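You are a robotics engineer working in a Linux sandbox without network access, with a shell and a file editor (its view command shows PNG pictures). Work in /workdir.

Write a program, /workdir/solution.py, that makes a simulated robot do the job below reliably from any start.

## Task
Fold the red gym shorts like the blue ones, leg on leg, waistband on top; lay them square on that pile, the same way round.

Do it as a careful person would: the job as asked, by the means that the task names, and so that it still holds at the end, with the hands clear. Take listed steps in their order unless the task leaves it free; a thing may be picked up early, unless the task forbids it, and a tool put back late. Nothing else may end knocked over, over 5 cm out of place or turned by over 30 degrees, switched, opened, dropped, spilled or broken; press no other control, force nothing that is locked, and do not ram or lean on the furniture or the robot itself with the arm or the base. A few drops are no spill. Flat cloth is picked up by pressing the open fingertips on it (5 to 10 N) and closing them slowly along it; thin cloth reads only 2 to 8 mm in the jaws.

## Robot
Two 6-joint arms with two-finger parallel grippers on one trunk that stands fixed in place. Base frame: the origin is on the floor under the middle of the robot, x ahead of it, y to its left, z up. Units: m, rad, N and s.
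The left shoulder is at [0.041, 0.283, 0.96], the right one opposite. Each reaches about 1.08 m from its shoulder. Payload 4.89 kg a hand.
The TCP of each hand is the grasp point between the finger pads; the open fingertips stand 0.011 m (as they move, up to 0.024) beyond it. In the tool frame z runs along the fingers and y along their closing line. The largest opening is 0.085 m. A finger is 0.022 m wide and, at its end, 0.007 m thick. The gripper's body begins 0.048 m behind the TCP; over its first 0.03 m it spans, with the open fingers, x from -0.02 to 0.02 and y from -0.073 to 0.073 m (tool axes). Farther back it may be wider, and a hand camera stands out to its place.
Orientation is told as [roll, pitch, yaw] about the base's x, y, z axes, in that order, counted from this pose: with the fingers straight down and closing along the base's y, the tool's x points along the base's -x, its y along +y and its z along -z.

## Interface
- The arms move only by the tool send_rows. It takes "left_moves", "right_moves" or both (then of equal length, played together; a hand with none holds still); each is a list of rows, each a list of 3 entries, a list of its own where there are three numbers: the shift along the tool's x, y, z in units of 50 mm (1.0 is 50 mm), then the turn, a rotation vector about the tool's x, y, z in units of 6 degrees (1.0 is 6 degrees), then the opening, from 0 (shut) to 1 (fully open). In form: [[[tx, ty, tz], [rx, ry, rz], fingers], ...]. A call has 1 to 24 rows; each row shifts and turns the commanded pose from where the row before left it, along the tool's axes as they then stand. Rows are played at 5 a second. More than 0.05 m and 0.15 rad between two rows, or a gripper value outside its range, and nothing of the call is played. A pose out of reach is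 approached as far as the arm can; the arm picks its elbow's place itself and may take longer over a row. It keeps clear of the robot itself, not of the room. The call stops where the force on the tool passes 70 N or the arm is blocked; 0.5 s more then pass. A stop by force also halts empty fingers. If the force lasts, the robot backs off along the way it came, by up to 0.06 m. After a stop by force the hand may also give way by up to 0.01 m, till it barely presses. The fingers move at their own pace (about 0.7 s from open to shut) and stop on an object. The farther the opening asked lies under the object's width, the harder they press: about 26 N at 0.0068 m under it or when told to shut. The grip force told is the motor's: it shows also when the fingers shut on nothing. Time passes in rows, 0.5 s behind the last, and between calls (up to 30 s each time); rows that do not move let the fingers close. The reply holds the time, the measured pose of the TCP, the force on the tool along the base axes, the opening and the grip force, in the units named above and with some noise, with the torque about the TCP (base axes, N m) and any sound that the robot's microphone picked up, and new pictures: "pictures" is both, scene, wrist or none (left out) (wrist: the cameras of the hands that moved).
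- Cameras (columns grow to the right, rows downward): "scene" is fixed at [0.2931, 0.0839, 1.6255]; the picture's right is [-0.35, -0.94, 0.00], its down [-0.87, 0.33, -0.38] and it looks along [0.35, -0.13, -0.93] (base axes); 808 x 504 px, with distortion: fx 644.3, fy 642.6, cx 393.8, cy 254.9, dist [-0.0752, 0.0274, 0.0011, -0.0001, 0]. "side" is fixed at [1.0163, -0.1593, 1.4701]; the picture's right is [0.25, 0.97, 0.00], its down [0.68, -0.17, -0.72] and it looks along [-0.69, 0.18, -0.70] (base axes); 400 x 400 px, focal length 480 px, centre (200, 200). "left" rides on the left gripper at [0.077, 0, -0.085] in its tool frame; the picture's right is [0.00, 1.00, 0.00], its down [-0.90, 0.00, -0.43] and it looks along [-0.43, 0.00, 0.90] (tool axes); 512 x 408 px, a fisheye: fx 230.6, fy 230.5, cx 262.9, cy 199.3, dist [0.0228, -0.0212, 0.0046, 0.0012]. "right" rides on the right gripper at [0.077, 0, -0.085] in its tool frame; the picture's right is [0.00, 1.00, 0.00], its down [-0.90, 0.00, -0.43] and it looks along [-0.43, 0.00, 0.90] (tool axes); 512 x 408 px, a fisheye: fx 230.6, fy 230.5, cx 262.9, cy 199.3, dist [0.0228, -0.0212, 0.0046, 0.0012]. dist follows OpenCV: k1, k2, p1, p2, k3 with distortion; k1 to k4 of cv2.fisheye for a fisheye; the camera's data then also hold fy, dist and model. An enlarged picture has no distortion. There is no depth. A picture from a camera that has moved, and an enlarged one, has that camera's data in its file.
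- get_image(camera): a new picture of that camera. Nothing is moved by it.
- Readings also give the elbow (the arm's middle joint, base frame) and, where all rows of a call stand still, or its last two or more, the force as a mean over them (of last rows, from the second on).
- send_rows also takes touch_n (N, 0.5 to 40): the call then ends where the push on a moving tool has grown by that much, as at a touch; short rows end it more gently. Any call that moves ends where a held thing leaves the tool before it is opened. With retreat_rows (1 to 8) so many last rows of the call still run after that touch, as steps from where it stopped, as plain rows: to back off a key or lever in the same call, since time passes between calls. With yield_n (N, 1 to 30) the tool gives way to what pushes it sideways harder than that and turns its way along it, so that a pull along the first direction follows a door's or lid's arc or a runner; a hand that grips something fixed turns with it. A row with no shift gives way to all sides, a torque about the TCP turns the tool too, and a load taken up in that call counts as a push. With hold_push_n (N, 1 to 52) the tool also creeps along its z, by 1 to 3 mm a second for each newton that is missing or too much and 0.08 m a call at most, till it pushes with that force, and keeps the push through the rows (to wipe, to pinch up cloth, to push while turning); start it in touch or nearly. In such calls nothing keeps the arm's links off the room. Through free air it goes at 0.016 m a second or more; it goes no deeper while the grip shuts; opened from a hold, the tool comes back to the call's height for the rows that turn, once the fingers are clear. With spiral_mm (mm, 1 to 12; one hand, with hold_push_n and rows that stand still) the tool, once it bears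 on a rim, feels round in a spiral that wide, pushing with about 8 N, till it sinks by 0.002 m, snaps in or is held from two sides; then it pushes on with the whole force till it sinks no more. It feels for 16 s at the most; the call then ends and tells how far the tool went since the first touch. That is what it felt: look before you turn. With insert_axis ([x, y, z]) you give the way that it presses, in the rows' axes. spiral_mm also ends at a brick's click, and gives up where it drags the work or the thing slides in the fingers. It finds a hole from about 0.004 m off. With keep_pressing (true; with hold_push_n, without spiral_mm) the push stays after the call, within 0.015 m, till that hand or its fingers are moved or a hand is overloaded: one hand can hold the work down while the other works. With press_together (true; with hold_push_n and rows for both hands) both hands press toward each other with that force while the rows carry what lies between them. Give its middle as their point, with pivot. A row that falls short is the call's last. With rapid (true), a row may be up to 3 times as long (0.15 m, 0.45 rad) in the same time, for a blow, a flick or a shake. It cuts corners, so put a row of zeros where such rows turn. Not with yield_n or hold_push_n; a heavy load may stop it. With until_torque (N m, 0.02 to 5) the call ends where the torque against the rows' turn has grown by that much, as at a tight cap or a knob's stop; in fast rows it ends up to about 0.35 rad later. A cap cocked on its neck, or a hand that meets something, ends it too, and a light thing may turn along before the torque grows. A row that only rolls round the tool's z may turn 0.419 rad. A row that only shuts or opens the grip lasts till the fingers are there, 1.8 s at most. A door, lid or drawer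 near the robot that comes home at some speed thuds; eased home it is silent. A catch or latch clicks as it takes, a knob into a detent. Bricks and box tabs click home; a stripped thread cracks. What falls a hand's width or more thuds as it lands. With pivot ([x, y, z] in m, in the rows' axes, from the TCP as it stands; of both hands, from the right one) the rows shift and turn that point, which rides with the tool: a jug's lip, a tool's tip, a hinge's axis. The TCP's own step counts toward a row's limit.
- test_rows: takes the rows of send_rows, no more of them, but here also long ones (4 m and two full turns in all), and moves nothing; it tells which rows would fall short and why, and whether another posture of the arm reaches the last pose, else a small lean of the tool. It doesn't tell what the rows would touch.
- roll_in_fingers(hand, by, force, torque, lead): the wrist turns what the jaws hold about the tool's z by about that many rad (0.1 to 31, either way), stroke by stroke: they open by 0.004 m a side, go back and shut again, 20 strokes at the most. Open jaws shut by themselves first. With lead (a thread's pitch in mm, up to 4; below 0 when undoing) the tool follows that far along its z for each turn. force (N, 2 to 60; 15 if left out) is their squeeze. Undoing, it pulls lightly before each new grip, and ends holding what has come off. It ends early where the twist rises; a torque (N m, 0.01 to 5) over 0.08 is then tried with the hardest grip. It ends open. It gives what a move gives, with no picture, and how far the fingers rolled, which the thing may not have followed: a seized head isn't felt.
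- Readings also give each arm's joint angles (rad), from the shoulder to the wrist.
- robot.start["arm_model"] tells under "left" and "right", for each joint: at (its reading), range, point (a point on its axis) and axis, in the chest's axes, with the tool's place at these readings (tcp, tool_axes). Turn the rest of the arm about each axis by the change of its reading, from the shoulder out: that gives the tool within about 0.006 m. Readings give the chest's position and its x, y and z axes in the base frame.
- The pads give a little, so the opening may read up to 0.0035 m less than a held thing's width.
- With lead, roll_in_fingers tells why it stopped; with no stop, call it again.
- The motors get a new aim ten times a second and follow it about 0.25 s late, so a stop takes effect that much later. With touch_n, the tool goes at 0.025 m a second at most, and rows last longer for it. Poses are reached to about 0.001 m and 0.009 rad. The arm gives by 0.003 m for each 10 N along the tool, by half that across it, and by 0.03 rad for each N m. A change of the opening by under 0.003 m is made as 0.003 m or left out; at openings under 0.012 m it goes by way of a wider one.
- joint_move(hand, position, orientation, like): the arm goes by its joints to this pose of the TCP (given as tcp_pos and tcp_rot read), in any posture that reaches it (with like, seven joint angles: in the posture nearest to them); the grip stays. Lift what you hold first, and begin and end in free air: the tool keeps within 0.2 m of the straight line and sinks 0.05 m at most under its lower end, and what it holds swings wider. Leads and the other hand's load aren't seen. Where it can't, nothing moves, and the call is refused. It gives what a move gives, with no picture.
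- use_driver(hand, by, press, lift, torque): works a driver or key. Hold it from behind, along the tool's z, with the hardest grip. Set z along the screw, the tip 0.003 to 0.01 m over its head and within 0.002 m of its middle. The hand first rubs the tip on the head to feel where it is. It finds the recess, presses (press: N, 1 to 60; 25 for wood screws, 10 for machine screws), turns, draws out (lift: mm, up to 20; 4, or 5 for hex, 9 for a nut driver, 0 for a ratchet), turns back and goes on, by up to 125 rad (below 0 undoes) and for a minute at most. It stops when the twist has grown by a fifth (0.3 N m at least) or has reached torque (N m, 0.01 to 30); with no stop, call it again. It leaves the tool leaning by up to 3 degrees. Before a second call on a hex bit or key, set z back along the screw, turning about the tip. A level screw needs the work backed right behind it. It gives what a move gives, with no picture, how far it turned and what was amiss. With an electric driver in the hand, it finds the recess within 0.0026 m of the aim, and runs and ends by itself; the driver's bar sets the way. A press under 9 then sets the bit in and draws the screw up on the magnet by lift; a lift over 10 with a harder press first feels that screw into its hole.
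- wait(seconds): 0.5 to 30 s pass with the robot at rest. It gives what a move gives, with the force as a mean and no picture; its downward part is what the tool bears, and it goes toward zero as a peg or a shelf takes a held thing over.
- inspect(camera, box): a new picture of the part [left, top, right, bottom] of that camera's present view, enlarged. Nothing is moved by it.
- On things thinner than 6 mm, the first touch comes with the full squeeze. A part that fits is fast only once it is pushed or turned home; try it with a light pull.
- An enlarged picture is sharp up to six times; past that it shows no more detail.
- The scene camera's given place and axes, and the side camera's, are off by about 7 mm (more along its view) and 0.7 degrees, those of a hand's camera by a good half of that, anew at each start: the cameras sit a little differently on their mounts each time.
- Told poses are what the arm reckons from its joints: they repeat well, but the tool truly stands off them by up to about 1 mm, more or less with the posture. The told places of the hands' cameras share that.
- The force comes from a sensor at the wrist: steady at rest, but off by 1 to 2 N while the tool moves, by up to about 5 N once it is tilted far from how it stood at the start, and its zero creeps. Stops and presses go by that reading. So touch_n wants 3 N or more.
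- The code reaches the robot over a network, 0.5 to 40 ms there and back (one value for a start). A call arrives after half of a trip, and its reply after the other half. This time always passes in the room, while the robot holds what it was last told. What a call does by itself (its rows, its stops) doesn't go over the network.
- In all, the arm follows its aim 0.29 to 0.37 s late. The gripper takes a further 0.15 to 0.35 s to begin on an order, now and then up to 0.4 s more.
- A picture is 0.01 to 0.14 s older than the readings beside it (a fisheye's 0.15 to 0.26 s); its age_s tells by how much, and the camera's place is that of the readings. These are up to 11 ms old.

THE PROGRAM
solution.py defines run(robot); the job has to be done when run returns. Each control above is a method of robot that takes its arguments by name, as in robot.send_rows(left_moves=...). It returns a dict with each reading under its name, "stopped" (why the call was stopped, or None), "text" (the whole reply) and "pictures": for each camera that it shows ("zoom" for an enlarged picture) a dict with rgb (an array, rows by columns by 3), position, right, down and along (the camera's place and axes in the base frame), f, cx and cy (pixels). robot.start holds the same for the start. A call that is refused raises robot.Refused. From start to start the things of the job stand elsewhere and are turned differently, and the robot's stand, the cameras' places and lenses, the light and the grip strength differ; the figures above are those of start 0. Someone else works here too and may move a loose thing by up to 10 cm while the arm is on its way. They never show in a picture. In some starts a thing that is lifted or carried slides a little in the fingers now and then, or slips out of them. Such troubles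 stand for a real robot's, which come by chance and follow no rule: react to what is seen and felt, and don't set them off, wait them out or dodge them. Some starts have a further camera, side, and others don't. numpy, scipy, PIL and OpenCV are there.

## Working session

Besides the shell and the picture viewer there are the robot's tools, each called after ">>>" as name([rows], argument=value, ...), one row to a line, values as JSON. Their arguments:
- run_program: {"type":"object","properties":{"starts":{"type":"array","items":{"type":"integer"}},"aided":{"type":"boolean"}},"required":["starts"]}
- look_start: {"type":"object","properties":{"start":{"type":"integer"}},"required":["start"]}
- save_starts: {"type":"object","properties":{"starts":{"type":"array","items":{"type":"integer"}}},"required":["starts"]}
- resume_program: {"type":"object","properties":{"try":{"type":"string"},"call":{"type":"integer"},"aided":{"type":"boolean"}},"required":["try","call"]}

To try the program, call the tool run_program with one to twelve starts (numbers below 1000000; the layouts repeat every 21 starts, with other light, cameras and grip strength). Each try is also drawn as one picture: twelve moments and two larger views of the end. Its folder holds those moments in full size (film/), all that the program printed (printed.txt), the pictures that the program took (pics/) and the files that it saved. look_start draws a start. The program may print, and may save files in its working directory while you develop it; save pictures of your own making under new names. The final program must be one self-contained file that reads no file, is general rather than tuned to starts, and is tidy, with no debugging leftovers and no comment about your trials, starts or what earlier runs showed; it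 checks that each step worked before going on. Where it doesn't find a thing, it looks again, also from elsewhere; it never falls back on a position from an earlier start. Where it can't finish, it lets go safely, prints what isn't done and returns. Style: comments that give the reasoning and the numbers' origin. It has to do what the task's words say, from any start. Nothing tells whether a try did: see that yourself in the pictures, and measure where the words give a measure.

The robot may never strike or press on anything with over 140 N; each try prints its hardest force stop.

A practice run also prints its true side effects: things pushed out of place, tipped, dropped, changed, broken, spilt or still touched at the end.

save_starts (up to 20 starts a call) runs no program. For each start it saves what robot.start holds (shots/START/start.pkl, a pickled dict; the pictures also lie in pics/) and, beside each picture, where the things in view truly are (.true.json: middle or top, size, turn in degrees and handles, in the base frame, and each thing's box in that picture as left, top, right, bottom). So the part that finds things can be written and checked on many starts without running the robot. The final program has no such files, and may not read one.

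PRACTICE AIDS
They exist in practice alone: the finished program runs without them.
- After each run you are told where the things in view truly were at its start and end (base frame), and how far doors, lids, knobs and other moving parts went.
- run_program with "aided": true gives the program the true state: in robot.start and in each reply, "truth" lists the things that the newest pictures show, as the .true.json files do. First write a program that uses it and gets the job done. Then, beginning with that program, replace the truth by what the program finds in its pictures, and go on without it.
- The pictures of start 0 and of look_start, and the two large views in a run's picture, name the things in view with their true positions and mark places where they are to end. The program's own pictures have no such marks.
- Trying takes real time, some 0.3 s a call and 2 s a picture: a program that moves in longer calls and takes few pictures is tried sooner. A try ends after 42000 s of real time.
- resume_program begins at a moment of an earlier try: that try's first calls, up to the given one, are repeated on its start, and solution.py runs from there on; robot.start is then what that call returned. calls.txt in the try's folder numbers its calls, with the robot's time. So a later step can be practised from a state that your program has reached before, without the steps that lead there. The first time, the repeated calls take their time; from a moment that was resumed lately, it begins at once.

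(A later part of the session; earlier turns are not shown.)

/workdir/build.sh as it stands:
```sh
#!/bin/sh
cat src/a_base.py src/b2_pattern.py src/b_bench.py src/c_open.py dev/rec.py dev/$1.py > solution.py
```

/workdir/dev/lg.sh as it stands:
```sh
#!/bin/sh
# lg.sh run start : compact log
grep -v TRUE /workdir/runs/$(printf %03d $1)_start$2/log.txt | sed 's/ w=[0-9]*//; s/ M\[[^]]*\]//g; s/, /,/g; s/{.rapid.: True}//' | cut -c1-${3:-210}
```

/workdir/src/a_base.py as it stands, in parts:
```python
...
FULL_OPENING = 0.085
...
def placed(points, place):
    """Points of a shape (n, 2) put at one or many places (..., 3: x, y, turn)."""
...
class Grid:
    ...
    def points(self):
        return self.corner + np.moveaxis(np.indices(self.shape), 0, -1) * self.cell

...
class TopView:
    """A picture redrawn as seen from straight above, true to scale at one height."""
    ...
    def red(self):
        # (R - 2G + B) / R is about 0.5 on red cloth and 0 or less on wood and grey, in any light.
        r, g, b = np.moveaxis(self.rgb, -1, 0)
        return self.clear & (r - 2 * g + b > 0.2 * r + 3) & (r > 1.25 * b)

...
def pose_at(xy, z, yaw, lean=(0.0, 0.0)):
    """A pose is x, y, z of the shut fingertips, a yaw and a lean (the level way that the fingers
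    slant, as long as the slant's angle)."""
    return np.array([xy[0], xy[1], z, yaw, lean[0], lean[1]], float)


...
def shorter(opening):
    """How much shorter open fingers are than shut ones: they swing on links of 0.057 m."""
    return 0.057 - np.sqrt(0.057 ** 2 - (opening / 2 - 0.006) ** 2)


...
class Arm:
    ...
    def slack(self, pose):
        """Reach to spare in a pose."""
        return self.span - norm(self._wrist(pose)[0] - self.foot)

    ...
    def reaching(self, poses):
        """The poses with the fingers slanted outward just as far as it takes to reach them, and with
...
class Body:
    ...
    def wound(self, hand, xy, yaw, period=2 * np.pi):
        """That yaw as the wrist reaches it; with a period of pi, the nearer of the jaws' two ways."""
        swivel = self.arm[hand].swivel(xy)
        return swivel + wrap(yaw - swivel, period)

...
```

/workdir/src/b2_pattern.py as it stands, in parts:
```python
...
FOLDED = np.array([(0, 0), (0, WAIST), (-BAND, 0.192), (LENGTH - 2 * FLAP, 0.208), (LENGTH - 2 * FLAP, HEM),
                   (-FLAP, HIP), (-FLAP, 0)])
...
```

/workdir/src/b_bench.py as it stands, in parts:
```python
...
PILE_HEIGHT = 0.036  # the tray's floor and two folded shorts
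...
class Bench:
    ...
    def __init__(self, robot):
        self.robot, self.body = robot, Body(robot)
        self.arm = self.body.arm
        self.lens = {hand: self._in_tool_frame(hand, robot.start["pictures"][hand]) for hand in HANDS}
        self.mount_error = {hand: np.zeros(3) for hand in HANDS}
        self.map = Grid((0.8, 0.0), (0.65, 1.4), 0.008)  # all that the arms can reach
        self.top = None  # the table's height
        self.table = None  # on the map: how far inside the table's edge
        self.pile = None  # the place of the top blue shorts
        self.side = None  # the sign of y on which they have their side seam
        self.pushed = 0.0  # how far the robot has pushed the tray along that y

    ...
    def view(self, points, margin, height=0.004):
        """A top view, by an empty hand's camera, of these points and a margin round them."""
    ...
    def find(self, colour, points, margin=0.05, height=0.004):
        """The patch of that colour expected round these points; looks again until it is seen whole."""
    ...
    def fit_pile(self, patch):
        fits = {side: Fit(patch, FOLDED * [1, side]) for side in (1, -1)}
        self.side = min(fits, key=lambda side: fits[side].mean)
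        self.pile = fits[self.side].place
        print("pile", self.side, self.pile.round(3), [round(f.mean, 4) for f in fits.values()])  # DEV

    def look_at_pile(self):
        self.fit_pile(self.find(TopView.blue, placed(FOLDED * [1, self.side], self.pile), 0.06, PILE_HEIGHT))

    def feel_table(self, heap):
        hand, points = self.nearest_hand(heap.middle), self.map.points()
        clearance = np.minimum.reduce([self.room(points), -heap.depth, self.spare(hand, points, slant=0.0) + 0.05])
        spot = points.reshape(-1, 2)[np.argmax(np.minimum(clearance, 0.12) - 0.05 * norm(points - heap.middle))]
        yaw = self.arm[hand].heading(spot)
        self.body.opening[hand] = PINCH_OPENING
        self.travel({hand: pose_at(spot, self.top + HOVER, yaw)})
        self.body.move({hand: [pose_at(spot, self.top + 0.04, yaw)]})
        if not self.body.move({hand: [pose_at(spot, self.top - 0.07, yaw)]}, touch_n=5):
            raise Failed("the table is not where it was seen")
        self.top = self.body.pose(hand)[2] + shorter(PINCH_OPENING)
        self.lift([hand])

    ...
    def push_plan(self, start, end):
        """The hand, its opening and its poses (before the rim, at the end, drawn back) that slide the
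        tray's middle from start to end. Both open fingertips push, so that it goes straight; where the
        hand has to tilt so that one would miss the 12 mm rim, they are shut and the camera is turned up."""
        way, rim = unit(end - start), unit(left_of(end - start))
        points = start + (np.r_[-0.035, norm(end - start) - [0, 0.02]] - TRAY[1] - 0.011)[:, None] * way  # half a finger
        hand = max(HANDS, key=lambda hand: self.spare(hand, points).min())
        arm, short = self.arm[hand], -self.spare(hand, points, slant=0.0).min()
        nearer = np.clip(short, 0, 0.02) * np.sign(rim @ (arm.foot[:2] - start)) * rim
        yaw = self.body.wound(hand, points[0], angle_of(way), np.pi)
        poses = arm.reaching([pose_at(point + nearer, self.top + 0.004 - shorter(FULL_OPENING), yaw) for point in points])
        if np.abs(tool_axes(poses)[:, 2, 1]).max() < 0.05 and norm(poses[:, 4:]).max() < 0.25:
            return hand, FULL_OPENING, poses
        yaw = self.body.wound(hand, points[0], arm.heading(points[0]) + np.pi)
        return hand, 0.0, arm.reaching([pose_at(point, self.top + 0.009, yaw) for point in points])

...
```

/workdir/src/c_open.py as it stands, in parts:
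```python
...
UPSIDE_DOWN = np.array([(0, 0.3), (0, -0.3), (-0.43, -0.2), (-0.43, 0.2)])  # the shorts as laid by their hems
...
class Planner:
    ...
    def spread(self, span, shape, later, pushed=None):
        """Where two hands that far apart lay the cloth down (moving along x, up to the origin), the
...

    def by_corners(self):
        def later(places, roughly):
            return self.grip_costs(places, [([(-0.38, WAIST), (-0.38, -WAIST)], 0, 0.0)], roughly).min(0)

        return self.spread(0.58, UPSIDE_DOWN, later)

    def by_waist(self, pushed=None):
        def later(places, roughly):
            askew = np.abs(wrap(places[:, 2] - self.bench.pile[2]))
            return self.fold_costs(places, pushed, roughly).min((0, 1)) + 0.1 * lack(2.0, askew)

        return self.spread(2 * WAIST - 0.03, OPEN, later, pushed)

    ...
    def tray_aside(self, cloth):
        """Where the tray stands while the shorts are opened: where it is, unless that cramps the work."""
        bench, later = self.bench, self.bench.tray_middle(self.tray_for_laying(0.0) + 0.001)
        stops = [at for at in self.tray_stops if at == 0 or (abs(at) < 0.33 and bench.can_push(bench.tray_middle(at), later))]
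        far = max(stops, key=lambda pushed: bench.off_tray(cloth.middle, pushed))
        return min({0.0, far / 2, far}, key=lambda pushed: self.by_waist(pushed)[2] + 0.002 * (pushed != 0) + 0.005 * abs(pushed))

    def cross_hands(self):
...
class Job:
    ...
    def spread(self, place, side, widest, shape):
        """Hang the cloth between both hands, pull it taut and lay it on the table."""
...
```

```bash
cd /workdir && python - <<'E'
p='src/b_bench.py';s=open(p).read()
a=s.index("        poses = arm.reaching([pose_at(point + nearer");b=s.index("        yaw = self.body.wound(hand, points[0], arm.heading")
s=s[:a]+'''        poses = np.array([pose_at(point + nearer, self.top + 0.004 - shorter(FULL_OPENING), yaw) for point in points])
        for _ in range(8):  # a slant about the closing line adds reach and keeps the fingertips level
            outward = np.sign((poses[:, :2] - arm.foot[:2]) @ way)[:, None] * way
            poses += (arm.slack(poses) < 0)[:, None] * np.c_[np.tile((0, 0, 0.0005, 0), (3, 1)), 0.05 * outward]
        if arm.slack(poses).min() > -0.012:
            return hand, FULL_OPENING, poses
'''+s[b:]
open(p,'w').write(s)
p='src/c_open.py';s=open(p).read()
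s=s.replace("def by_corners(self):","def by_corners(self, pushed=None):").replace("self.spread(0.58, UPSIDE_DOWN, later)","self.spread(0.58, UPSIDE_DOWN, later, pushed)")
s=s.replace("""        return min({0.0, far / 2, far}, key=lambda pushed: self.by_waist(pushed)[2] + 0.002 * (pushed != 0) + 0.005 * abs(pushed))
""","""        costs = {at: self.by_waist(at)[2] + 0.5 * self.by_corners(at)[2] + 0.002 * (at != 0) + 0.005 * abs(at)
                 for at in {0.0, far / 2, far}}
        return min(costs, key=costs.get)
""")
open(p,'w').write(s)
E
./build.sh e6
export HIDE='\|calibrate\|^pile\|variant\|^span\|^seen\|STEP\|flipped\|spread plan'; (python dev/fake.py 0 7 9| head -70 > /tmp/f1.txt & python dev/fake.py 14 19 2| head -70 > /tmp/f2.txt; wait; cat /tmp/f1.txt /tmp/f2.txt)
```

```text
== 0 16.6
slant,unlevel [(0.6, 0.0), (0.0, -0.0)] spread_by_tail>spread_by_corners>take>pinch
fold ('left', 'right') 0.16 0.7
lay plans [(None, 0.0002, 0.06), (array([0.44, 0.04, 2.49]), 0.0053, 0.06), (None, 0.0002, 0.08), (array([0.44, 0.04, 2.49]), 0.0053, 0.08)]
push 0.08 cloth off tray 0.109
RES final edges [-0.002 -0.001] [0.001 0.001] size [0.267 0.3  ] [ 0.001  0.    -0.001] [0.994 0.001 0.003]
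push 0.0 cloth off tray -0.096
#104 t=191.7 w=17 ti
== 7 33.6
push -0.06 cloth off tray 0.29
fold ('right', 'left') 0.0 0.7
lay plans [(None, 0.0005, 0.2), (array([ 0.68, -0.25,  4.84]), 0.0055, 0.2)]
push 0.2 cloth off tray 0.075
RES final edges [-0.001 -0.001] [ 0.001 -0.003] size [0.267 0.297] [-0.    -0.    -0.001] [0.996 0.001 0.004]
push 0.0 cloth off tray -0.095
#117 t=211.5 w=34 ti
== 9 24.5
fold ('left', 'right') 0.16 0.7
lay plans [(None, 0.3143, 0.26), (array([0.51, 0.11, 2.88]), 0.015, 0.26), (None, 0.2418, 0.3), (array([0.53, 0.06, 3.01]), 0.0192, 0.3)]
push 0.26 cloth off tray 0.031
RES final edges [-0.001 -0.002] [0.001 0.001] size [0.267 0.301] [ 0.    -0.     0.001] [0.997 0.001 0.003]
push 0.0 cloth off tray -0.064
#110 t=211.0 w=25 ti
== 14 27.7
push -0.08 cloth off tray 0.197
slant,unlevel [(0.45, -0.0)] shake_out>trail>take>pinch
slant,unlevel [(0.35, -0.0), (0.0, 0.0)] spread_by_tail>spread_by_corners>take>pinch
fold ('left', 'right') 0.16 0.7
lay plans [(None, 0.3638, 0.48), (array([ 0.44, -0.01,  1.44]), 0.0088, 0.48)]
push 0.48 cloth off tray 0.051
RES final edges [-0.002 -0.002] [ 0.002 -0.   ] size [0.269 0.299] [ 0.    -0.    -0.001] [0.999 0.001 0.004]
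push 0.0 cloth off tray 0.156
#124 t=231.7 w=28 ti
== 19 18.2
fold ('left', 'right') 0.08 0.7
lay plans [(None, 0.1662, 0.0), (array([0.58, 0.16, 1.57]), 0.0076, 0.0)]
RES final edges [-0.002 -0.001] [ 0.002 -0.   ] size [0.269 0.299] [ 0.     0.001 -0.001] [0.998 0.001 0.003]
#94 t=179.1 w=18 tid
== 2 24.7
push -0.13 cloth off tray 0.364
slant,unlevel [(0.35, 0.0), (0.35, -0.0)] spread_by_tail>spread_by_corners>take>pinch
fold ('left', 'right') 0.24 0.7
lay plans [(None, 0.3613, 0.24), (array([0.61, 0.04, 3.27]), 0.033, 0.24), (None, 0.299, 0.28), (array([0.61, 0.06, 3.14]), 0.0423, 0.28)]
push 0.24 cloth off tray 0.009
slant,unlevel [(0.0, -0.0), (0.4, -0.0)] lay_on_pile>take>pinch
RES final edges [-0.002 -0.001] [ 0.001 -0.001] size [0.268 0.298] [ 0.     0.    -0.001] [0.995 0.001 0.003]
push 0.0 cloth off tray -0.085
#118 t=224.1 w=25 ti
```

```bash
cd /workdir && python - <<'E'
p='src/b_bench.py';s=open(p).read()
a=s.index("    def look_at_pile(self):");b=s.index("    def feel_table(")
s=s[:a]+'''    def look_at_pile(self):
        """Measure the pile's place anew, unless the red shorts hide part of it."""
        patch = self.find(TopView.blue, placed(FOLDED * [1, self.side], self.pile), 0.06, PILE_HEIGHT)
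        if not self.pile_seen or (patch.view.red() & (patch.depth > -0.008)).sum() < 30:
            self.fit_pile(patch)
            self.pile_seen = True

'''+s[b:]
s=s.replace("""        self.side = None  #""","""        self.pile_seen = False  # from near
        self.side = None  #""")
open(p,'w').write(s)
E
./build.sh e6; HIDE='\|calibrate\|variant\|^span\|^seen\|STEP\|flipped\|spread plan' python dev/fake.py 8
```

```text
== 8 28.8
pile 1 [0.792 0.709 1.508] [np.float64(0.0093), np.float64(0.0108)]
pile 1 [0.784 0.694 1.524] [np.float64(0.0082), np.float64(0.0083)]
pile -1 [0.488 0.404 3.067] [np.float64(0.0077), np.float64(0.0015)]
pile -1 [0.488 0.404 3.066] [np.float64(0.0079), np.float64(0.0015)]
push -0.16 cloth off tray 0.295
pile -1 [0.5   0.563 3.066] [np.float64(0.0078), np.float64(0.0015)]
fold ('left', 'right') 0.24 0.7
lay plans [(None, 0.0006, 0.0), (array([ 0.41, -0.01,  3.01]), 0.0054, 0.0), (None, 0.0006, 0.02), (array([ 0.41, -0.01,  3.01]), 0.0054, 0.02)]
pile -1 [0.5   0.564 3.066] [np.float64(0.0077), np.float64(0.0015)]
push 0.0 cloth off tray 0.134
pile -1 [0.487 0.405 3.066] [np.float64(0.0078), np.float64(0.0015)]
RES final edges [-0.002 -0.002] [ 0.    -0.001] size [0.267 0.299] [ 0.    -0.    -0.002] [0.997 0.001 0.003]
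#109 t=200.6 w=29 ti
```

>>> run_program(starts=[0,1,2,5,7,8,9,10,13,14,17,19], aided=true)

```text
start 0: the program ran to its end; ended at 414 s after 162 calls; force stops 1, the hardest at 110 N; side effects: none; picture: runs/017_start0/film.png
truly, at the start (base frame, m): red gym shorts middle [0.638, 0.086, 0.782], its own corners (two of the hem, then the upper outer ends) [[0.657, 0.047, 0.751], [0.751, 0.127, 0.751], [0.691, 0.214, 0.756], [0.572, 0.159, 0.752]], the middle of its top edge [0.683, 0.153, 0.751], 18% lying open
truly, at the end (base frame, m): red gym shorts middle [0.696, 0.048, 0.754], its own corners (two of the hem, then the upper outer ends) [[1.047, 0.161, 0.765], [0.732, -0.315, 0.762], [0.405, 0.002, 0.754], [0.607, 0.306, 0.751]], the middle of its top edge [0.494, 0.167, 0.752], 91% lying open

start 1: the program ran to its end; ended at 464 s after 173 calls; force stops 0; side effects: none; picture: runs/017_start1/film.png
truly, at the start (base frame, m): red gym shorts middle [0.828, -0.392, 0.782], its own corners (two of the hem, then the upper outer ends) [[0.872, -0.394, 0.751], [0.845, -0.273, 0.751], [0.74, -0.287, 0.756], [0.733, -0.417, 0.752]], the middle of its top edge [0.79, -0.322, 0.751], 19% lying open; folded blue shorts middle [0.653, 0.165, 0.778], turned 99.0 degrees; folded blue shorts middle [0.662, 0.17, 0.762], turned 97.0 degrees; linen tray middle [0.651, 0.161, 0.756], turned 98.0 degrees
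truly, at the end (base frame, m): red gym shorts middle [0.851, -0.029, 0.765], its own corners (two of the hem, then the upper outer ends) [[0.863, 0.273, 0.755], [1.017, -0.257, 0.768], [0.699, -0.151, 0.766], [0.653, -0.034, 0.769]], the middle of its top edge [0.692, -0.041, 0.767], 50% lying open

start 2: the program ran to its end; ended at 317 s after 134 calls; force stops 1, the hardest at 89 N; side effects: none; picture: runs/017_start2/film.png
truly, at the start (base frame, m): red gym shorts middle [0.778, 0.224, 0.782], its own corners (two of the hem, then the upper outer ends) [[0.822, 0.23, 0.751], [0.774, 0.344, 0.752], [0.673, 0.313, 0.756], [0.69, 0.183, 0.752]], the middle of its top edge [0.728, 0.286, 0.751], 19% lying open
truly, at the end (base frame, m): red gym shorts middle [0.628, 0.67, 0.797], its own corners (two of the hem, then the upper outer ends) [[0.579, 0.65, 0.787], [0.618, 0.822, 0.787], [0.477, 0.782, 0.801], [0.527, 0.52, 0.759]], the middle of its top edge [0.47, 0.6, 0.775], 34% lying open

start 5: the program ran to its end; ended at 455 s after 165 calls; force stops 0; side effects: none; picture: runs/017_start5/film.png
truly, at the start (base frame, m): red gym shorts middle [0.527, -0.526, 0.782], its own corners (two of the hem, then the upper outer ends) [[0.569, -0.535, 0.751], [0.561, -0.411, 0.752], [0.455, -0.409, 0.756], [0.429, -0.536, 0.752]], the middle of its top edge [0.499, -0.451, 0.751], 19% lying open; folded blue shorts middle [0.649, 0.07, 0.778], turned 83.0 degrees; folded blue shorts middle [0.659, 0.071, 0.762], turned 82.0 degrees; linen tray middle [0.646, 0.067, 0.756], turned 83.0 degrees
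truly, at the end (base frame, m): red gym shorts middle [0.884, -0.164, 0.766], its own corners (two of the hem, then the upper outer ends) [[0.716, -0.122, 0.774], [0.906, -0.49, 0.779], [0.804, -0.214, 0.752], [0.888, 0.101, 0.763]], the middle of its top edge [0.824, -0.07, 0.761], 29% lying open

start 7: the program ran to its end; ended at 467 s after 185 calls; force stops 1, the hardest at 90 N; side effects: none; picture: runs/017_start7/film.png
truly, at the start (base frame, m): red gym shorts middle [0.818, 0.172, 0.782], its own corners (two of the hem, then the upper outer ends) [[0.777, 0.184, 0.751], [0.773, 0.06, 0.751], [0.878, 0.047, 0.756], [0.916, 0.172, 0.752]], the middle of its top edge [0.839, 0.094, 0.751], 18% lying open
truly, at the end (base frame, m): red gym shorts middle [0.778, 0.274, 0.75], its own corners (two of the hem, then the upper outer ends) [[0.728, 0.323, 0.612], [0.57, 0.152, 0.755], [0.819, 0.423, 0.666], [0.934, 0.184, 0.755]], the middle of its top edge [0.903, 0.288, 0.762], 29% lying open

start 8: the program ran to its end; ended at 247 s after 115 calls; force stops 0; side effects: gym shorts on the floor; picture: runs/017_start8/film.png
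truly, at the start (base frame, m): red gym shorts middle [0.613, 0.109, 0.782], its own corners (two of the hem, then the upper outer ends) [[0.657, 0.109, 0.751], [0.623, 0.228, 0.751], [0.519, 0.21, 0.756], [0.519, 0.079, 0.752]], the middle of its top edge [0.571, 0.177, 0.751], 18% lying open; folded blue shorts middle [0.628, 0.555, 0.778], turned 87.0 degrees; folded blue shorts middle [0.638, 0.556, 0.762], turned 85.0 degrees; linen tray middle [0.625, 0.552, 0.756], turned 86.0 degrees
truly, at the end (base frame, m): red gym shorts middle [0.618, -0.214, 0.018], its own corners (two of the hem, then the upper outer ends) [[0.529, -0.386, 0.002], [0.825, -0.148, 0.069], [0.611, -0.155, 0.001], [0.418, -0.224, 0.001]], the middle of its top edge [0.522, -0.13, 0.001], 33% lying open

start 9: the program ran to its end; ended at 260 s after 104 calls; force stops 0; side effects: gym shorts on the floor; picture: runs/017_start9/film.png
truly, at the start (base frame, m): red gym shorts middle [0.746, 0.246, 0.782], its own corners (two of the hem, then the upper outer ends) [[0.789, 0.237, 0.751], [0.779, 0.361, 0.752], [0.673, 0.363, 0.756], [0.649, 0.234, 0.752]], the middle of its top edge [0.718, 0.32, 0.751], 19% lying open
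truly, at the end (base frame, m): red gym shorts middle [0.397, 0.381, 0.024], its own corners (two of the hem, then the upper outer ends) [[0.216, 0.328, 0.002], [0.386, 0.341, 0.059], [0.466, 0.461, 0.002], [0.424, 0.43, 0.045]], the middle of its top edge [0.475, 0.463, 0.012], 24% lying open

start 10: the program ran to its end; ended at 447 s after 181 calls; force stops 0; side effects: none; picture: runs/017_start10/film.png
truly, at the start (base frame, m): red gym shorts middle [0.658, -0.013, 0.782], its own corners (two of the hem, then the upper outer ends) [[0.697, -0.032, 0.751], [0.721, 0.09, 0.751], [0.619, 0.119, 0.756], [0.561, 0.002, 0.752]], the middle of its top edge [0.651, 0.067, 0.751], 19% lying open
truly, at the end (base frame, m): red gym shorts middle [0.873, 0.23, 0.758], its own corners (two of the hem, then the upper outer ends) [[0.914, -0.104, 0.763], [1.013, 0.538, 0.751], [0.753, 0.411, 0.774], [0.658, 0.095, 0.769]], the middle of its top edge [0.681, 0.265, 0.753], 62% lying open

start 13: the program ran to its end; ended at 380 s after 147 calls; force stops 0; side effects: none; picture: runs/017_start13/film.png
truly, at the start (base frame, m): red gym shorts middle [0.657, -0.016, 0.782], its own corners (two of the hem, then the upper outer ends) [[0.7, -0.014, 0.751], [0.66, 0.103, 0.751], [0.557, 0.079, 0.756], [0.565, -0.051, 0.752]], the middle of its top edge [0.611, 0.049, 0.751], 19% lying open; folded blue shorts middle [0.586, 0.51, 0.778], turned 93.0 degrees; folded blue shorts middle [0.595, 0.512, 0.762], turned 92.0 degrees; linen tray middle [0.583, 0.507, 0.756], turned 93.0 degrees
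truly, at the end (base frame, m): red gym shorts middle [0.594, 0.499, 0.797], its own corners (two of the hem, then the upper outer ends) [[0.543, 0.639, 0.788], [0.539, 0.605, 0.79], [0.457, 0.537, 0.827], [0.45, 0.584, 0.788]], the middle of its top edge [0.433, 0.397, 0.786], 31% lying open; folded blue shorts middle [0.585, 0.519, 0.778], turned 94.0 degrees

start 14: the program ran to its end; ended at 426 s after 168 calls; force stops 0; side effects: none; picture: runs/017_start14/film.png
truly, at the start (base frame, m): red gym shorts middle [0.871, -0.212, 0.782], its own corners (two of the hem, then the upper outer ends) [[0.831, -0.193, 0.751], [0.808, -0.315, 0.751], [0.909, -0.345, 0.756], [0.967, -0.228, 0.752]], the middle of its top edge [0.878, -0.292, 0.751], 18% lying open
truly, at the end (base frame, m): red gym shorts middle [0.583, -0.254, 0.761], its own corners (two of the hem, then the upper outer ends) [[0.461, 0.009, 0.756], [0.553, -0.558, 0.756], [0.82, -0.335, 0.755], [0.71, -0.066, 0.751]], the middle of its top edge [0.744, -0.247, 0.753], 57% lying open

start 17: the program ran to its end; ended at 378 s after 140 calls; force stops 0; side effects: none; picture: runs/017_start17/film.png
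truly, at the start (base frame, m): red gym shorts middle [0.68, -0.416, 0.782], its own corners (two of the hem, then the upper outer ends) [[0.723, -0.423, 0.751], [0.711, -0.3, 0.752], [0.606, -0.3, 0.756], [0.583, -0.428, 0.752]], the middle of its top edge [0.651, -0.341, 0.751], 19% lying open; folded blue shorts middle [0.625, 0.213, 0.778], turned 101.0 degrees; folded blue shorts middle [0.633, 0.215, 0.762], turned 99.0 degrees; linen tray middle [0.623, 0.209, 0.756], turned 100.0 degrees
truly, at the end (base frame, m): red gym shorts middle [0.637, 0.198, 0.797], its own corners (two of the hem, then the upper outer ends) [[0.58, 0.288, 0.796], [0.55, 0.38, 0.786], [0.474, 0.256, 0.773], [0.492, 0.177, 0.818]], the middle of its top edge [0.502, 0.06, 0.784], 33% lying open

start 19: the program ran to its end; ended at 424 s after 169 calls; force stops 1, the hardest at 97 N; side effects: none; picture: runs/017_start19/film.png
truly, at the start (base frame, m): red gym shorts middle [0.613, 0.026, 0.782], its own corners (two of the hem, then the upper outer ends) [[0.62, -0.017, 0.751], [0.732, 0.035, 0.751], [0.697, 0.135, 0.756], [0.568, 0.113, 0.752]], the middle of its top edge [0.673, 0.079, 0.751], 18% lying open
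truly, at the end (base frame, m): red gym shorts middle [0.812, 0.014, 0.759], its own corners (two of the hem, then the upper outer ends) [[0.577, -0.045, 0.751], [1.027, -0.264, 0.763], [0.688, -0.052, 0.772], [0.735, 0.285, 0.757]], the middle of its top edge [0.705, 0.135, 0.755], 50% lying open
```

```bash
cd /workdir; cat > dev/ev.sh <<'E'
#!/bin/sh
# ev.sh run starts... : events only
r=$(printf %03d $1); shift
for s in "$@"; do echo "== $s"; grep -v 'TRUE\|^calibrate\|^pile\|^spread plan\|^flipped\|EXTRA' /workdir/runs/${r}_start$s/log.txt | awk '/^#/{ if(/STOP/ && !/touch_n/) print; next} {print}' | sed 's/ w=[0-9]*//; s/ M\[[^]]*\]//g; s/, /,/g; s/array//g; s/  */ /g; s/Going back a step/BACK/' | cut -c1-260 | awk '/^STEP/{printf "\n%s",$0; next} /^seen/{sub(/\[[^]]*\] /,"")} {printf " | %s",$0}'; echo; done
E
chmod +x dev/ev.sh; dev/ev.sh 17 0 1 2 5 7 8 9 10 13 14 17 19
```

```text
== 0
 | variant 0
STEP heap 39.0 | seen [0.206 0.103 0.305 0.118] | span 0.5554501486075322
STEP spread 117.5 | seen [0.578 0.053 0.248 0.219] | span 0.350006518170789
STEP hung 151.0 | seen [0.972 0.007 0.039 0.175] | stroke [-0.46 0.3 ] 0.04 20 | seen [0.945 0.01 0.023] | stroke [0. 0.19] 0.024 15 | seen [0.921 0.011 0.036] | stroke [-0.15 0.24] 0.034 12 | seen [0.885 0.014 0.053] | stroke [-0.1 0.22] 0.049 11 | seen [0.814 0.022 0.082] | stroke [-0.21 0.26] 0.071 8 | #94 t=215.0 do>step>smooth_out>smooth>look>find>view>travel n=12 {'rapid': True} l[0.615,0.036,0.958] F[0.1,-0.3,-0.5] w0.0824 r[0.609,-0.149,0.961] F[0.3,0.1,0.0] w0.0851 STOP stopped in row 4 (left hand): the force on the tool passed its limit at 110 N (the  | seen [0.503 0.065 0.251] | span 0.4934204890251418
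STEP spread 254.6 | seen [0.602 0.05 0.228 0.156] | span 0.44661937106375643
STEP spread 286.3 | seen [0.743 0.028 0.089 0.138] | #123 t=299.4 do>step>spread_by_tail>spread_by_corners>spread>hang>carry n=24 l[0.515,0.123,0.991] F[0.5,0.0,-1.3] w0.0036 r[0.82,-0.287,0.991] F[0.7,0.2,-0.3] w0.0 STOP stopped in row 6 (right hand): the held thing left the tool; the commanded pose is now the  | BACK: the cloth slipped out of the fingers.
STEP heap 299.4 | span 0.5463374000208464
STEP spread 346.9 | seen [0.583 0.054 0.151 0.126] | span 0.6297265573260025
STEP spread 381.1 | seen [0.636 0.044 0.145 0.282] | span 0.3444453700009398 | FAILED the shorts would not come out neatly folded
== 1
 | variant 1
STEP heap 46.6 | seen [0.206 0.102 0.287 0.088] | BACK: the cloth slipped out of the fingers.
STEP heap 152.7 | BACK: no corner of the shorts is within reach.
STEP heap 168.9 | span 0.5026698748273881
STEP spread 257.9 | seen [0.603 0.048 0.206 0.088] | span 0.6193714754139107
STEP spread 294.9 | seen [0.606 0.048 0.178 0.325] | span 0.3582076662672492
STEP hung 327.1 | seen [0.994 0.004 0.011 0.207]
STEP open 327.1 | seen [0.994 0.004 0.011 0.207] | fold ('left','right') 0.24 0.7 | BACK: the hands did not get to their goal.
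STEP heap 343.8 | span 0.5345228008839688 | FAILED the shorts would not come out neatly folded
== 2
 | variant 2
STEP heap 44.2 | seen [0.203 0.104 0.296 0.101] | span 0.5417606423819898
STEP spread 153.4 | seen [0.63 0.045 0.214 0.347] | span 0.3467293607133745
STEP hung 190.3 | seen [0.995 0.003 0.016 0.326] | stroke [-0.46 -0.3 ] 0.02 20 | seen [0.996 0.004 0.017]
STEP open 199.8 | seen [0.996 0.004 0.017 0.328] | fold ('left','right') 0.24 0.7 | seen half [1.047 0.005 0.02 ]
STEP halved 220.8 | lay plans [(None,0.3403,0.26),(([0.61,0.04,3.27]),0.0369,0.26),(None,0.3403,0.3),(([0.63,0.06,3.14]),0.0507,0.3)] | BACK: the fingers did not get hold of the cloth.
STEP halved 254.6 | lay plans [(None,0.417,0.26),(([0.61,0.04,3.27]),0.0228,0.26),(None,0.417,0.3),(([0.63,0.06,3.14]),0.0367,0.3)] | #108 t=260.0 do>step>lay_on_pile>slide>rub n=4 l[0.585,0.423,0.809] F[-1.6,-0.1,3.4] w0.0252 r[0.72,0.207,0.808] F[0.4,0.2,-0.7] w0.0248 STOP stopped in row 4 (left hand): the force on the tool passed its limit at 89 N (the readings are from after the  | RES final edges [-0.008 -0.059] [ 0.063 -0.034] size [0.336 0.323] [-0.007 -0.022 -0.01 ] [1.125 0.016 0.055]
== 5
 | variant 0
STEP heap 45.5 | seen [0.203 0.102 0.289 0.136] | span 0.519091932064375
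STEP spread 166.0 | seen [0.625 0.049 0.232 0.067] | span 0.655268862546138
STEP spread 202.5 | seen [0.688 0.042 0.162 0.164] | span 0.6037820547904451
STEP spread 235.2 | seen [0.548 0.057 0.227 0.068] | span 0.6576964750877146
STEP spread 270.0 | seen [0.428 0.061 0.234 0.068] | span 0.6154140661914276
STEP spread 300.6 | seen [0.484 0.057 0.258 0.089] | span 0.6238152546062697
STEP spread 332.6 | seen [0.362 0.064 0.251 0.059] | span 0.5746483839502871
STEP spread 365.2 | seen [0.418 0.059 0.234 0.037] | span 0.6517450364111605
STEP spread 396.1 | seen [0.339 0.065 0.249 0.065] | span 0.5740375516151904 | FAILED the shorts would not come out neatly folded
== 7
 | variant 1
STEP heap 37.7 | seen [0.205 0.104 0.286 0.135] | span 0.6499261305841434
STEP spread 132.6 | seen [0.654 0.042 0.173 0.345] | span 0.34764437646920326
STEP hung 170.6 | seen [0.963 0.005 0.024 0.152] | stroke [-0.46 -0.3 ] 0.028 20 | seen [0.917 0.011 0.036] | stroke [-0.46 0.3 ] 0.036 20 | seen [0.906 0.013 0.028] | stroke [ 0. -0.19] 0.025 20 | seen [0.773 0.036 0.119] | stroke [-0.46 -0.3 ] 0.095 16 | seen [0.703 0.036 0.097] | stroke [-0.46 -0.06] 0.084 13 | seen [0.726 0.033 0.085] | span 0.4718514271661538
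STEP spread 319.5 | seen [0.514 0.062 0.185 0.16 ] | span 0.5461827100428543
STEP spread 349.0 | seen [0.615 0.045 0.16 0.306] | span 0.3438081075293874
STEP hung 387.0 | seen [0.928 0.009 0.041 0.254] | stroke [-0.46 0.3 ] 0.045 20 | seen [0.899 0.014 0.042] | stroke [-0.09 0.22] 0.042 20 | seen [0.765 0.028 0.08 ] | stroke [0. 0.19] 0.076 20 | seen [0.772 0.027 0.102] | stroke [ 0. -0.19] 0.105 20 | seen [0.808 0.021 0.071] | stroke [-0.46 0.3 ] 0.074 20 | #179 t=458.3 do>step>smooth_out>smooth>look>find>view>travel n=12 {'rapid': True} l[0.844,0.338,0.974] F[1.5,-0.2,4.5] w0.0858 r[0.754,-0.015,0.979] F[0.2,-0.1,3.2] w0.0861 STOP stopped in row 4 (left hand): the force on the tool passed its limit at 90 N (the  | seen [0.283 0.086 0.26 ] | BACK: the fingers did not get hold of the cloth. | FAILED the shorts would not come out neatly folded
== 8
 | variant 2
STEP heap 43.6 | seen [0.202 0.104 0.295 0.115] | span 0.5525125377448823
STEP spread 147.4 | seen [0.629 0.045 0.205 0.346] | span 0.3487025837653482
STEP hung 179.6 | seen [0.99 0.004 0.017 0.138]
STEP open 179.6 | seen [0.99 0.004 0.017 0.138] | fold ('right','left') 0.16 0.7 | seen half [1.068 0.007 0.027] | stroke [-0.46 -0.29] 0.022 20 | FAILED the red shorts are not to be seen on the table | While tidying up: the red shorts are not to be seen on the table.
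== 9
 | variant 0
STEP heap 36.8 | seen [0.201 0.105 0.296 0.107] | #36 t=84.6 do>step>shake_out>trail>carry n=24 l[0.819,0.252,1.272] F[1.0,-1.0,0.6] w0.0 STOP stopped in row 15 (left hand): the held thing left the tool; the commanded pose is now the measured one | BACK: the cloth slipped out of the fingers.
STEP heap 86.7 | seen [0.318 0.077 0.275 0.068] | BACK: the cloth slipped out of the fingers.
STEP heap 152.7 | BACK: the cloth slipped out of the fingers.
STEP heap 234.4 | FAILED the red shorts are not to be seen on the table
== 10
 | variant 1
STEP heap 45.0 | seen [0.208 0.101 0.29 0.085] | span 0.5219215175980404
STEP spread 158.6 | seen [0.641 0.045 0.146 0.32 ] | span 0.2987908336718047
STEP hung 187.0 | seen [0.923 0.012 0.051 0.141] | stroke [-0.46 -0.3 ] 0.053 20 | seen [0.887 0.013 0.044] | stroke [-0.16 -0.25] 0.039 20 | seen [0.88 0.015 0.046] | stroke [-0.46 0.3 ] 0.045 20 | seen [0.437 0.07 0.158] | stroke [-0.46 -0.1 ] 0.158 20 | seen [0.436 0.07 0.153] | stroke [-0.46 0.3 ] 0.157 6 | seen [0.412 0.071 0.195] | BACK: the fingers did not get hold of the cloth.
STEP hung 260.0 | seen [0.41 0.067 0.238 0.109] | BACK: the fingers did not get hold of the cloth.
STEP heap 262.4 | #128 t=302.5 do>step>shake_out>trail>carry n=21 r[0.616,0.144,1.383] F[0.4,-0.1,-0.6] w0.0 STOP stopped in row 16 (right hand): the held thing left the tool; the commanded pose is now the measured one | BACK: the cloth slipped out of the fingers.
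STEP heap 308.0 | span 0.646910382896937
STEP spread 391.1 | seen [0.572 0.056 0.212 0.047] | span 0.6577315964677292 | FAILED the shorts would not come out neatly folded
== 13
 | variant 2
STEP heap 46.3 | seen [0.207 0.105 0.287 0.096] | span 0.5750361721673238
STEP spread 162.5 | seen [0.566 0.052 0.174 0.123] | span 0.5555556725538728
STEP spread 197.7 | seen [0.575 0.051 0.173 0.139] | span 0.6149496492968948
STEP spread 232.5 | seen [0.57 0.053 0.238 0.114] | span 0.6580639128380485
STEP spread 266.8 | seen [0.655 0.042 0.154 0.33 ] | span 0.35355156923742703
STEP hung 296.7 | seen [0.965 0.005 0.02 0.199]
STEP open 296.7 | seen [0.965 0.005 0.02 0.199] | fold ('right','left') 0.0 0.7 | seen half [1.07 0.007 0.021]
STEP halved 319.3 | lay plans [(None,0.1453,0.0),(([0.46,0.02,3.14]),0.0083,0.0),(None,0.077,-0.04),(([0.46,0.09,3.01]),0.0075,-0.04)] | RES final edges [ 0. -0.013] [0.032 0.01 ] size [0.297 0.321] [-0.025 0.018 -0.11 ] [1.104 0.008 0.021]
== 14
 | variant 0
STEP heap 42.2 | seen [0.216 0.098 0.298 0.17 ] | span 0.48819454930454864
STEP spread 154.1 | seen [0.691 0.034 0.209 0.042] | span 0.6481545267370412
STEP spread 186.9 | seen [0.649 0.045 0.159 0.282] | span 0.3368694778192229
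STEP hung 220.7 | seen [0.956 0.005 0.019 0.209]
STEP open 220.7 | seen [0.956 0.005 0.019 0.209] | fold ('left','right') 0.16 0.7 | seen half [1.068 0.011 0.064] | stroke [-0.46 -0.29] 0.022 20 | seen [1.088 0.012 0.062] | BACK: the legs do not lie on each other.
STEP heap 264.7 | seen [0.545 0.058 0.193 0.121] | span 0.6244410261274738
STEP spread 334.7 | seen [0.674 0.042 0.154 0.158] | span 0.615221158051824
STEP spread 370.0 | seen [0.582 0.055 0.174 0.074] | span 0.6061983695508518 | FAILED the shorts would not come out neatly folded
== 17
 | variant 1
STEP heap 45.9 | seen [0.203 0.102 0.289 0.113] | span 0.3453898460701272 | BACK: the cloth slipped out of the fingers.
STEP heap 151.0 | span 0.322851302437468
STEP spread 202.2 | seen [0.492 0.066 0.218 0.122] | span 0.525611978724813
STEP spread 234.2 | seen [0.658 0.041 0.168 0.04 ] | span 0.657407152594705
STEP spread 268.6 | seen [0.661 0.044 0.182 0.283] | span 0.32884401726848933
STEP hung 304.9 | seen [0.938 0.006 0.017 0.228]
STEP open 304.9 | seen [0.938 0.006 0.017 0.228] | fold ('left','right') 0.24 0.7 | seen half [1.08 0.009 0.031]
STEP halved 331.9 | lay plans [(None,0.0406,0.0),(([ 0.56,-0.3 , 3.27]),0.0071,0.0),(None,0.001,-0.32),(([ 0.53,-0.18, 3.14]),0.0055,-0.32)] | RES final edges [ 0.004 -0.013] [0.025 0.017] size [0.286 0.328] [-0.02 0.003 -0.053] [1.134 0.01 0.035]
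== 19
 | variant 2
STEP heap 47.9 | seen [0.207 0.104 0.295 0.108] | BACK: the fingers did not get hold of the cloth.
STEP heap 107.5 | BACK: the fingers did not get hold of the cloth.
STEP heap 128.0 | span 0.6565560534257995
STEP spread 221.8 | seen [0.669 0.042 0.16 0.204] | span 0.5954117294251378
STEP spread 252.5 | seen [0.562 0.053 0.276 0.069] | span 0.652449669728261
STEP spread 283.9 | seen [0.648 0.042 0.139 0.231] | span 0.3054220935494388
STEP hung 316.0 | seen [0.962 0.007 0.029 0.103] | stroke [-0.46 0.3 ] 0.034 20 | seen [0.913 0.012 0.055] | stroke [0. 0.19] 0.057 20 | #137 t=342.2 do>step>smooth_out>smooth>look>find>view>travel n=10 {'rapid': True} l[0.676,0.269,0.951] F[-0.2,-0.8,-1.2] w0.0804 r[0.687,-0.022,0.955] F[0.7,0.3,-1.8] w0.0853 STOP stopped in row 4 (left hand): the force on the tool passed its limit at 97 N (th | seen [0.387 0.081 0.179] | stroke [-0.46 -0.3 ] 0.181 12 | seen [0.445 0.067 0.32 ] | stroke [-0.46 0.3 ] 0.322 2 | stroke [-0.4 0.29] 0.301 3 | span 0.6572913550395837
STEP spread 390.0 | seen [0.656 0.046 0.183 0.214] | span 0.617382345379195 | FAILED the shorts would not come out neatly folded
```

```bash
cd /workdir && python dev/sheet.py pics/a.png 240 0.42 8 17:0:smooth 17:7:smooth 17:10:smooth 17:19:smooth 17:8:fold_legs; dev/lg.sh 17 0 330| sed -n '/STEP hung/,/#96/p'
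```

```text
STEP hung 151.0
seen [0.503 0.155 2.646] [0.972 0.007 0.039 0.175]
stroke [-0.46  0.3 ] 0.04 20
#61 t=153.6 do>step>smooth_out>smooth>rub>travel n=9  l[0.695,0.051,0.862] F[0.1,0.0,0.0] w0.0256 r[0.745,-0.209,0.861] F[0.2,0.3,-0.1] w0.0248 
#62 t=155.0 do>step>smooth_out>smooth>rub n=4  l[0.697,0.051,0.782] F[0.6,0.1,-0.1] w0.0256 r[0.745,-0.209,0.783] F[-0.2,0.1,0.6] w0.0248 
#63 t=157.1 do>step>smooth_out>smooth>rub n=3 {'hold_push_n': 12,'keep_pressing': True} l[0.698,0.05,0.776] F[1.9,0.9,17.0] w0.022 
#64 t=159.9 do>step>smooth_out>smooth>rub n=11 {'hold_push_n': 3.5} r[0.768,-0.322,0.776] F[-2.0,13.0,4.0] w0.0248 
#65 t=161.6 do>step>smooth_out>smooth>rub>lift n=5  l[0.698,0.049,0.907] F[0.3,0.0,-1.2] w0.0248 r[0.768,-0.324,0.912] F[0.4,0.9,-0.7] w0.0248 
#66 t=164.3 do>step>smooth_out>smooth>look>find>view>travel n=10  l[0.684,0.049,1.214] F[0.4,0.2,-0.8] w0.0851 r[0.42,-0.58,1.184] F[0.4,0.6,-0.1] w0.0851 
#67 get_image do>step>smooth_out>smooth>look>find>view>picture {'camera': 'left'}
seen [0.503 0.09  2.715] [0.945 0.01  0.023]
stroke [0.   0.19] 0.024 15
#68 t=167.0 do>step>smooth_out>smooth>rub>travel n=9  l[0.704,-0.002,0.862] F[0.4,0.4,-0.2] w0.0252 r[0.508,-0.057,0.863] F[0.5,0.4,-0.2] w0.0252 
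#69 t=168.7 do>step>smooth_out>smooth>rub n=4  l[0.705,-0.0,0.782] F[0.4,-0.6,-0.2] w0.0252 r[0.51,-0.058,0.782] F[1.0,0.0,-0.4] w0.0252 
#70 t=170.0 do>step>smooth_out>smooth>rub n=3 {'hold_push_n': 12,'keep_pressing': True} l[0.704,-0.0,0.776] F[-1.6,0.7,15.5] w0.0259 
#71 t=172.2 do>step>smooth_out>smooth>rub n=8 {'hold_push_n': 3.5} r[0.45,-0.075,0.776] F[9.0,2.4,5.0] w0.0252 
#72 t=173.9 do>step>smooth_out>smooth>rub>lift n=5  l[0.704,-0.0,0.908] F[0.1,0.3,-0.7] w0.0252 r[0.449,-0.075,0.912] F[0.1,0.6,-0.7] w0.0252 
#73 t=177.0 do>step>smooth_out>smooth>look>find>view>travel n=12  l[0.42,0.579,1.185] F[0.6,0.0,-0.6] w0.0851 r[0.686,-0.103,1.213] F[0.4,-0.3,-1.1] w0.0851 
#74 get_image do>step>smooth_out>smooth>look>find>view>picture {'camera': 'right'}
seen [0.482 0.082 2.729] [0.921 0.011 0.036]
stroke [-0.15  0.24] 0.034 12
#75 t=180.0 do>step>smooth_out>smooth>rub>travel n=10  l[0.685,-0.004,0.864] F[0.3,0.7,-1.0] w0.0245 r[0.586,-0.124,0.862] F[0.4,0.2,-0.2] w0.0248 
#76 t=181.6 do>step>smooth_out>smooth>rub n=4  l[0.686,-0.003,0.781] F[0.8,0.1,-0.2] w0.0245 r[0.587,-0.123,0.782] F[0.1,0.4,-0.4] w0.0248 
#77 t=182.9 do>step>smooth_out>smooth>rub n=3 {'hold_push_n': 12,'keep_pressing': True} l[0.687,-0.004,0.778] F[-1.2,2.8,15.3] w0.0252 
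#78 t=185.1 do>step>smooth_out>smooth>rub n=8 {'hold_push_n': 3.5} r[0.553,-0.168,0.776] F[9.1,9.8,7.0] w0.0248 
#79 t=186.8 do>step>smooth_out>smooth>rub>lift n=5  l[0.686,-0.006,0.907] F[0.5,0.1,-0.9] w0.0245 r[0.552,-0.169,0.909] F[0.2,-0.2,-0.5] w0.0252 
#80 t=189.8 do>step>smooth_out>smooth>look>find>view>travel n=12  l[0.423,0.58,1.187] F[0.0,-0.1,-0.7] w0.0851 r[0.665,-0.108,1.214] F[1.1,0.7,-1.2] w0.0851 
#81 get_image do>step>smooth_out>smooth>look>find>view>picture {'camera': 'right'}
seen [0.474 0.065 2.739] [0.885 0.014 0.053]
stroke [-0.1   0.22] 0.049 11
#82 t=192.9 do>step>smooth_out>smooth>rub>travel n=10  l[0.683,-0.017,0.862] F[0.6,0.0,-0.9] w0.0252 r[0.576,-0.097,0.861] F[0.4,0.3,0.1] w0.0248 
#83 t=194.6 do>step>smooth_out>smooth>rub n=4  l[0.683,-0.016,0.782] F[0.8,0.1,0.1] w0.0252 r[0.576,-0.098,0.782] F[-0.1,-0.3,0.2] w0.0252 
#84 t=195.8 do>step>smooth_out>smooth>rub n=3 {'hold_push_n': 12,'keep_pressing': True} l[0.682,-0.017,0.778] F[3.6,3.5,15.7] w0.0256 
#85 t=198.1 do>step>smooth_out>smooth>rub n=8 {'hold_push_n': 3.5} r[0.531,-0.134,0.778] F[20.8,19.6,11.6] w0.0248 
#86 t=199.7 do>step>smooth_out>smooth>rub>lift n=5  l[0.678,-0.021,0.905] F[0.9,0.3,-0.9] w0.0252 r[0.527,-0.135,0.905] F[-0.2,0.3,0.0] w0.0252 
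#87 t=202.8 do>step>smooth_out>smooth>look>find>view>travel n=12  l[0.421,0.581,1.182] F[0.5,-0.2,-0.6] w0.0851 r[0.657,-0.122,1.214] F[0.2,0.1,-0.9] w0.0851 
#88 get_image do>step>smooth_out>smooth>look>find>view>picture {'camera': 'right'}
seen [0.456 0.045 2.75 ] [0.814 0.022 0.082]
stroke [-0.21  0.26] 0.071 8
#89 t=205.8 do>step>smooth_out>smooth>rub>travel n=10  l[0.659,-0.036,0.859] F[0.2,0.4,-0.3] w0.0252 r[0.609,-0.15,0.862] F[0.7,-0.2,-0.6] w0.0256 
#90 t=207.5 do>step>smooth_out>smooth>rub n=4  l[0.66,-0.037,0.782] F[0.4,0.4,-0.1] w0.0252 r[0.608,-0.15,0.782] F[0.6,0.6,0.2] w0.0256 
#91 t=210.1 do>step>smooth_out>smooth>rub n=3 {'hold_push_n': 12,'keep_pressing': True} l[0.662,-0.038,0.776] F[0.7,-0.1,15.0] w0.0248 
#92 t=212.1 do>step>smooth_out>smooth>rub n=7 {'hold_push_n': 3.5} r[0.591,-0.188,0.777] F[12.7,26.1,2.8] w0.0256 
#93 t=213.8 do>step>smooth_out>smooth>rub>lift n=5  l[0.656,-0.047,0.906] F[-7.3,-16.6,-0.8] w0.0239 r[0.592,-0.187,0.91] F[8.8,16.9,-2.0] w0.0256 
#94 t=215.0 do>step>smooth_out>smooth>look>find>view>travel n=12  l[0.615,0.036,0.958] F[0.1,-0.3,-0.5] w0.0824 r[0.609,-0.149,0.961] F[0.3,0.1,0.0] w0.0851 STOP stopped in row 4 (left hand): the force on the tool passed its limit at 110 N (the readings are from after the
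    EXTRA ['stops so far: 1,the hardest at 110 N']
#95 get_image do>step>smooth_out>smooth>look>find>view>picture {'camera': 'right'}
#96 t=218.0 do>step>smooth_out>smooth>look>find>view>travel n=11  l[0.424,0.58,1.185] F[0.3,-0.2,-0.5] w0.0851 r[0.629,0.031,1.153] F[0.5,-0.1,-0.5] w0.0851 
```

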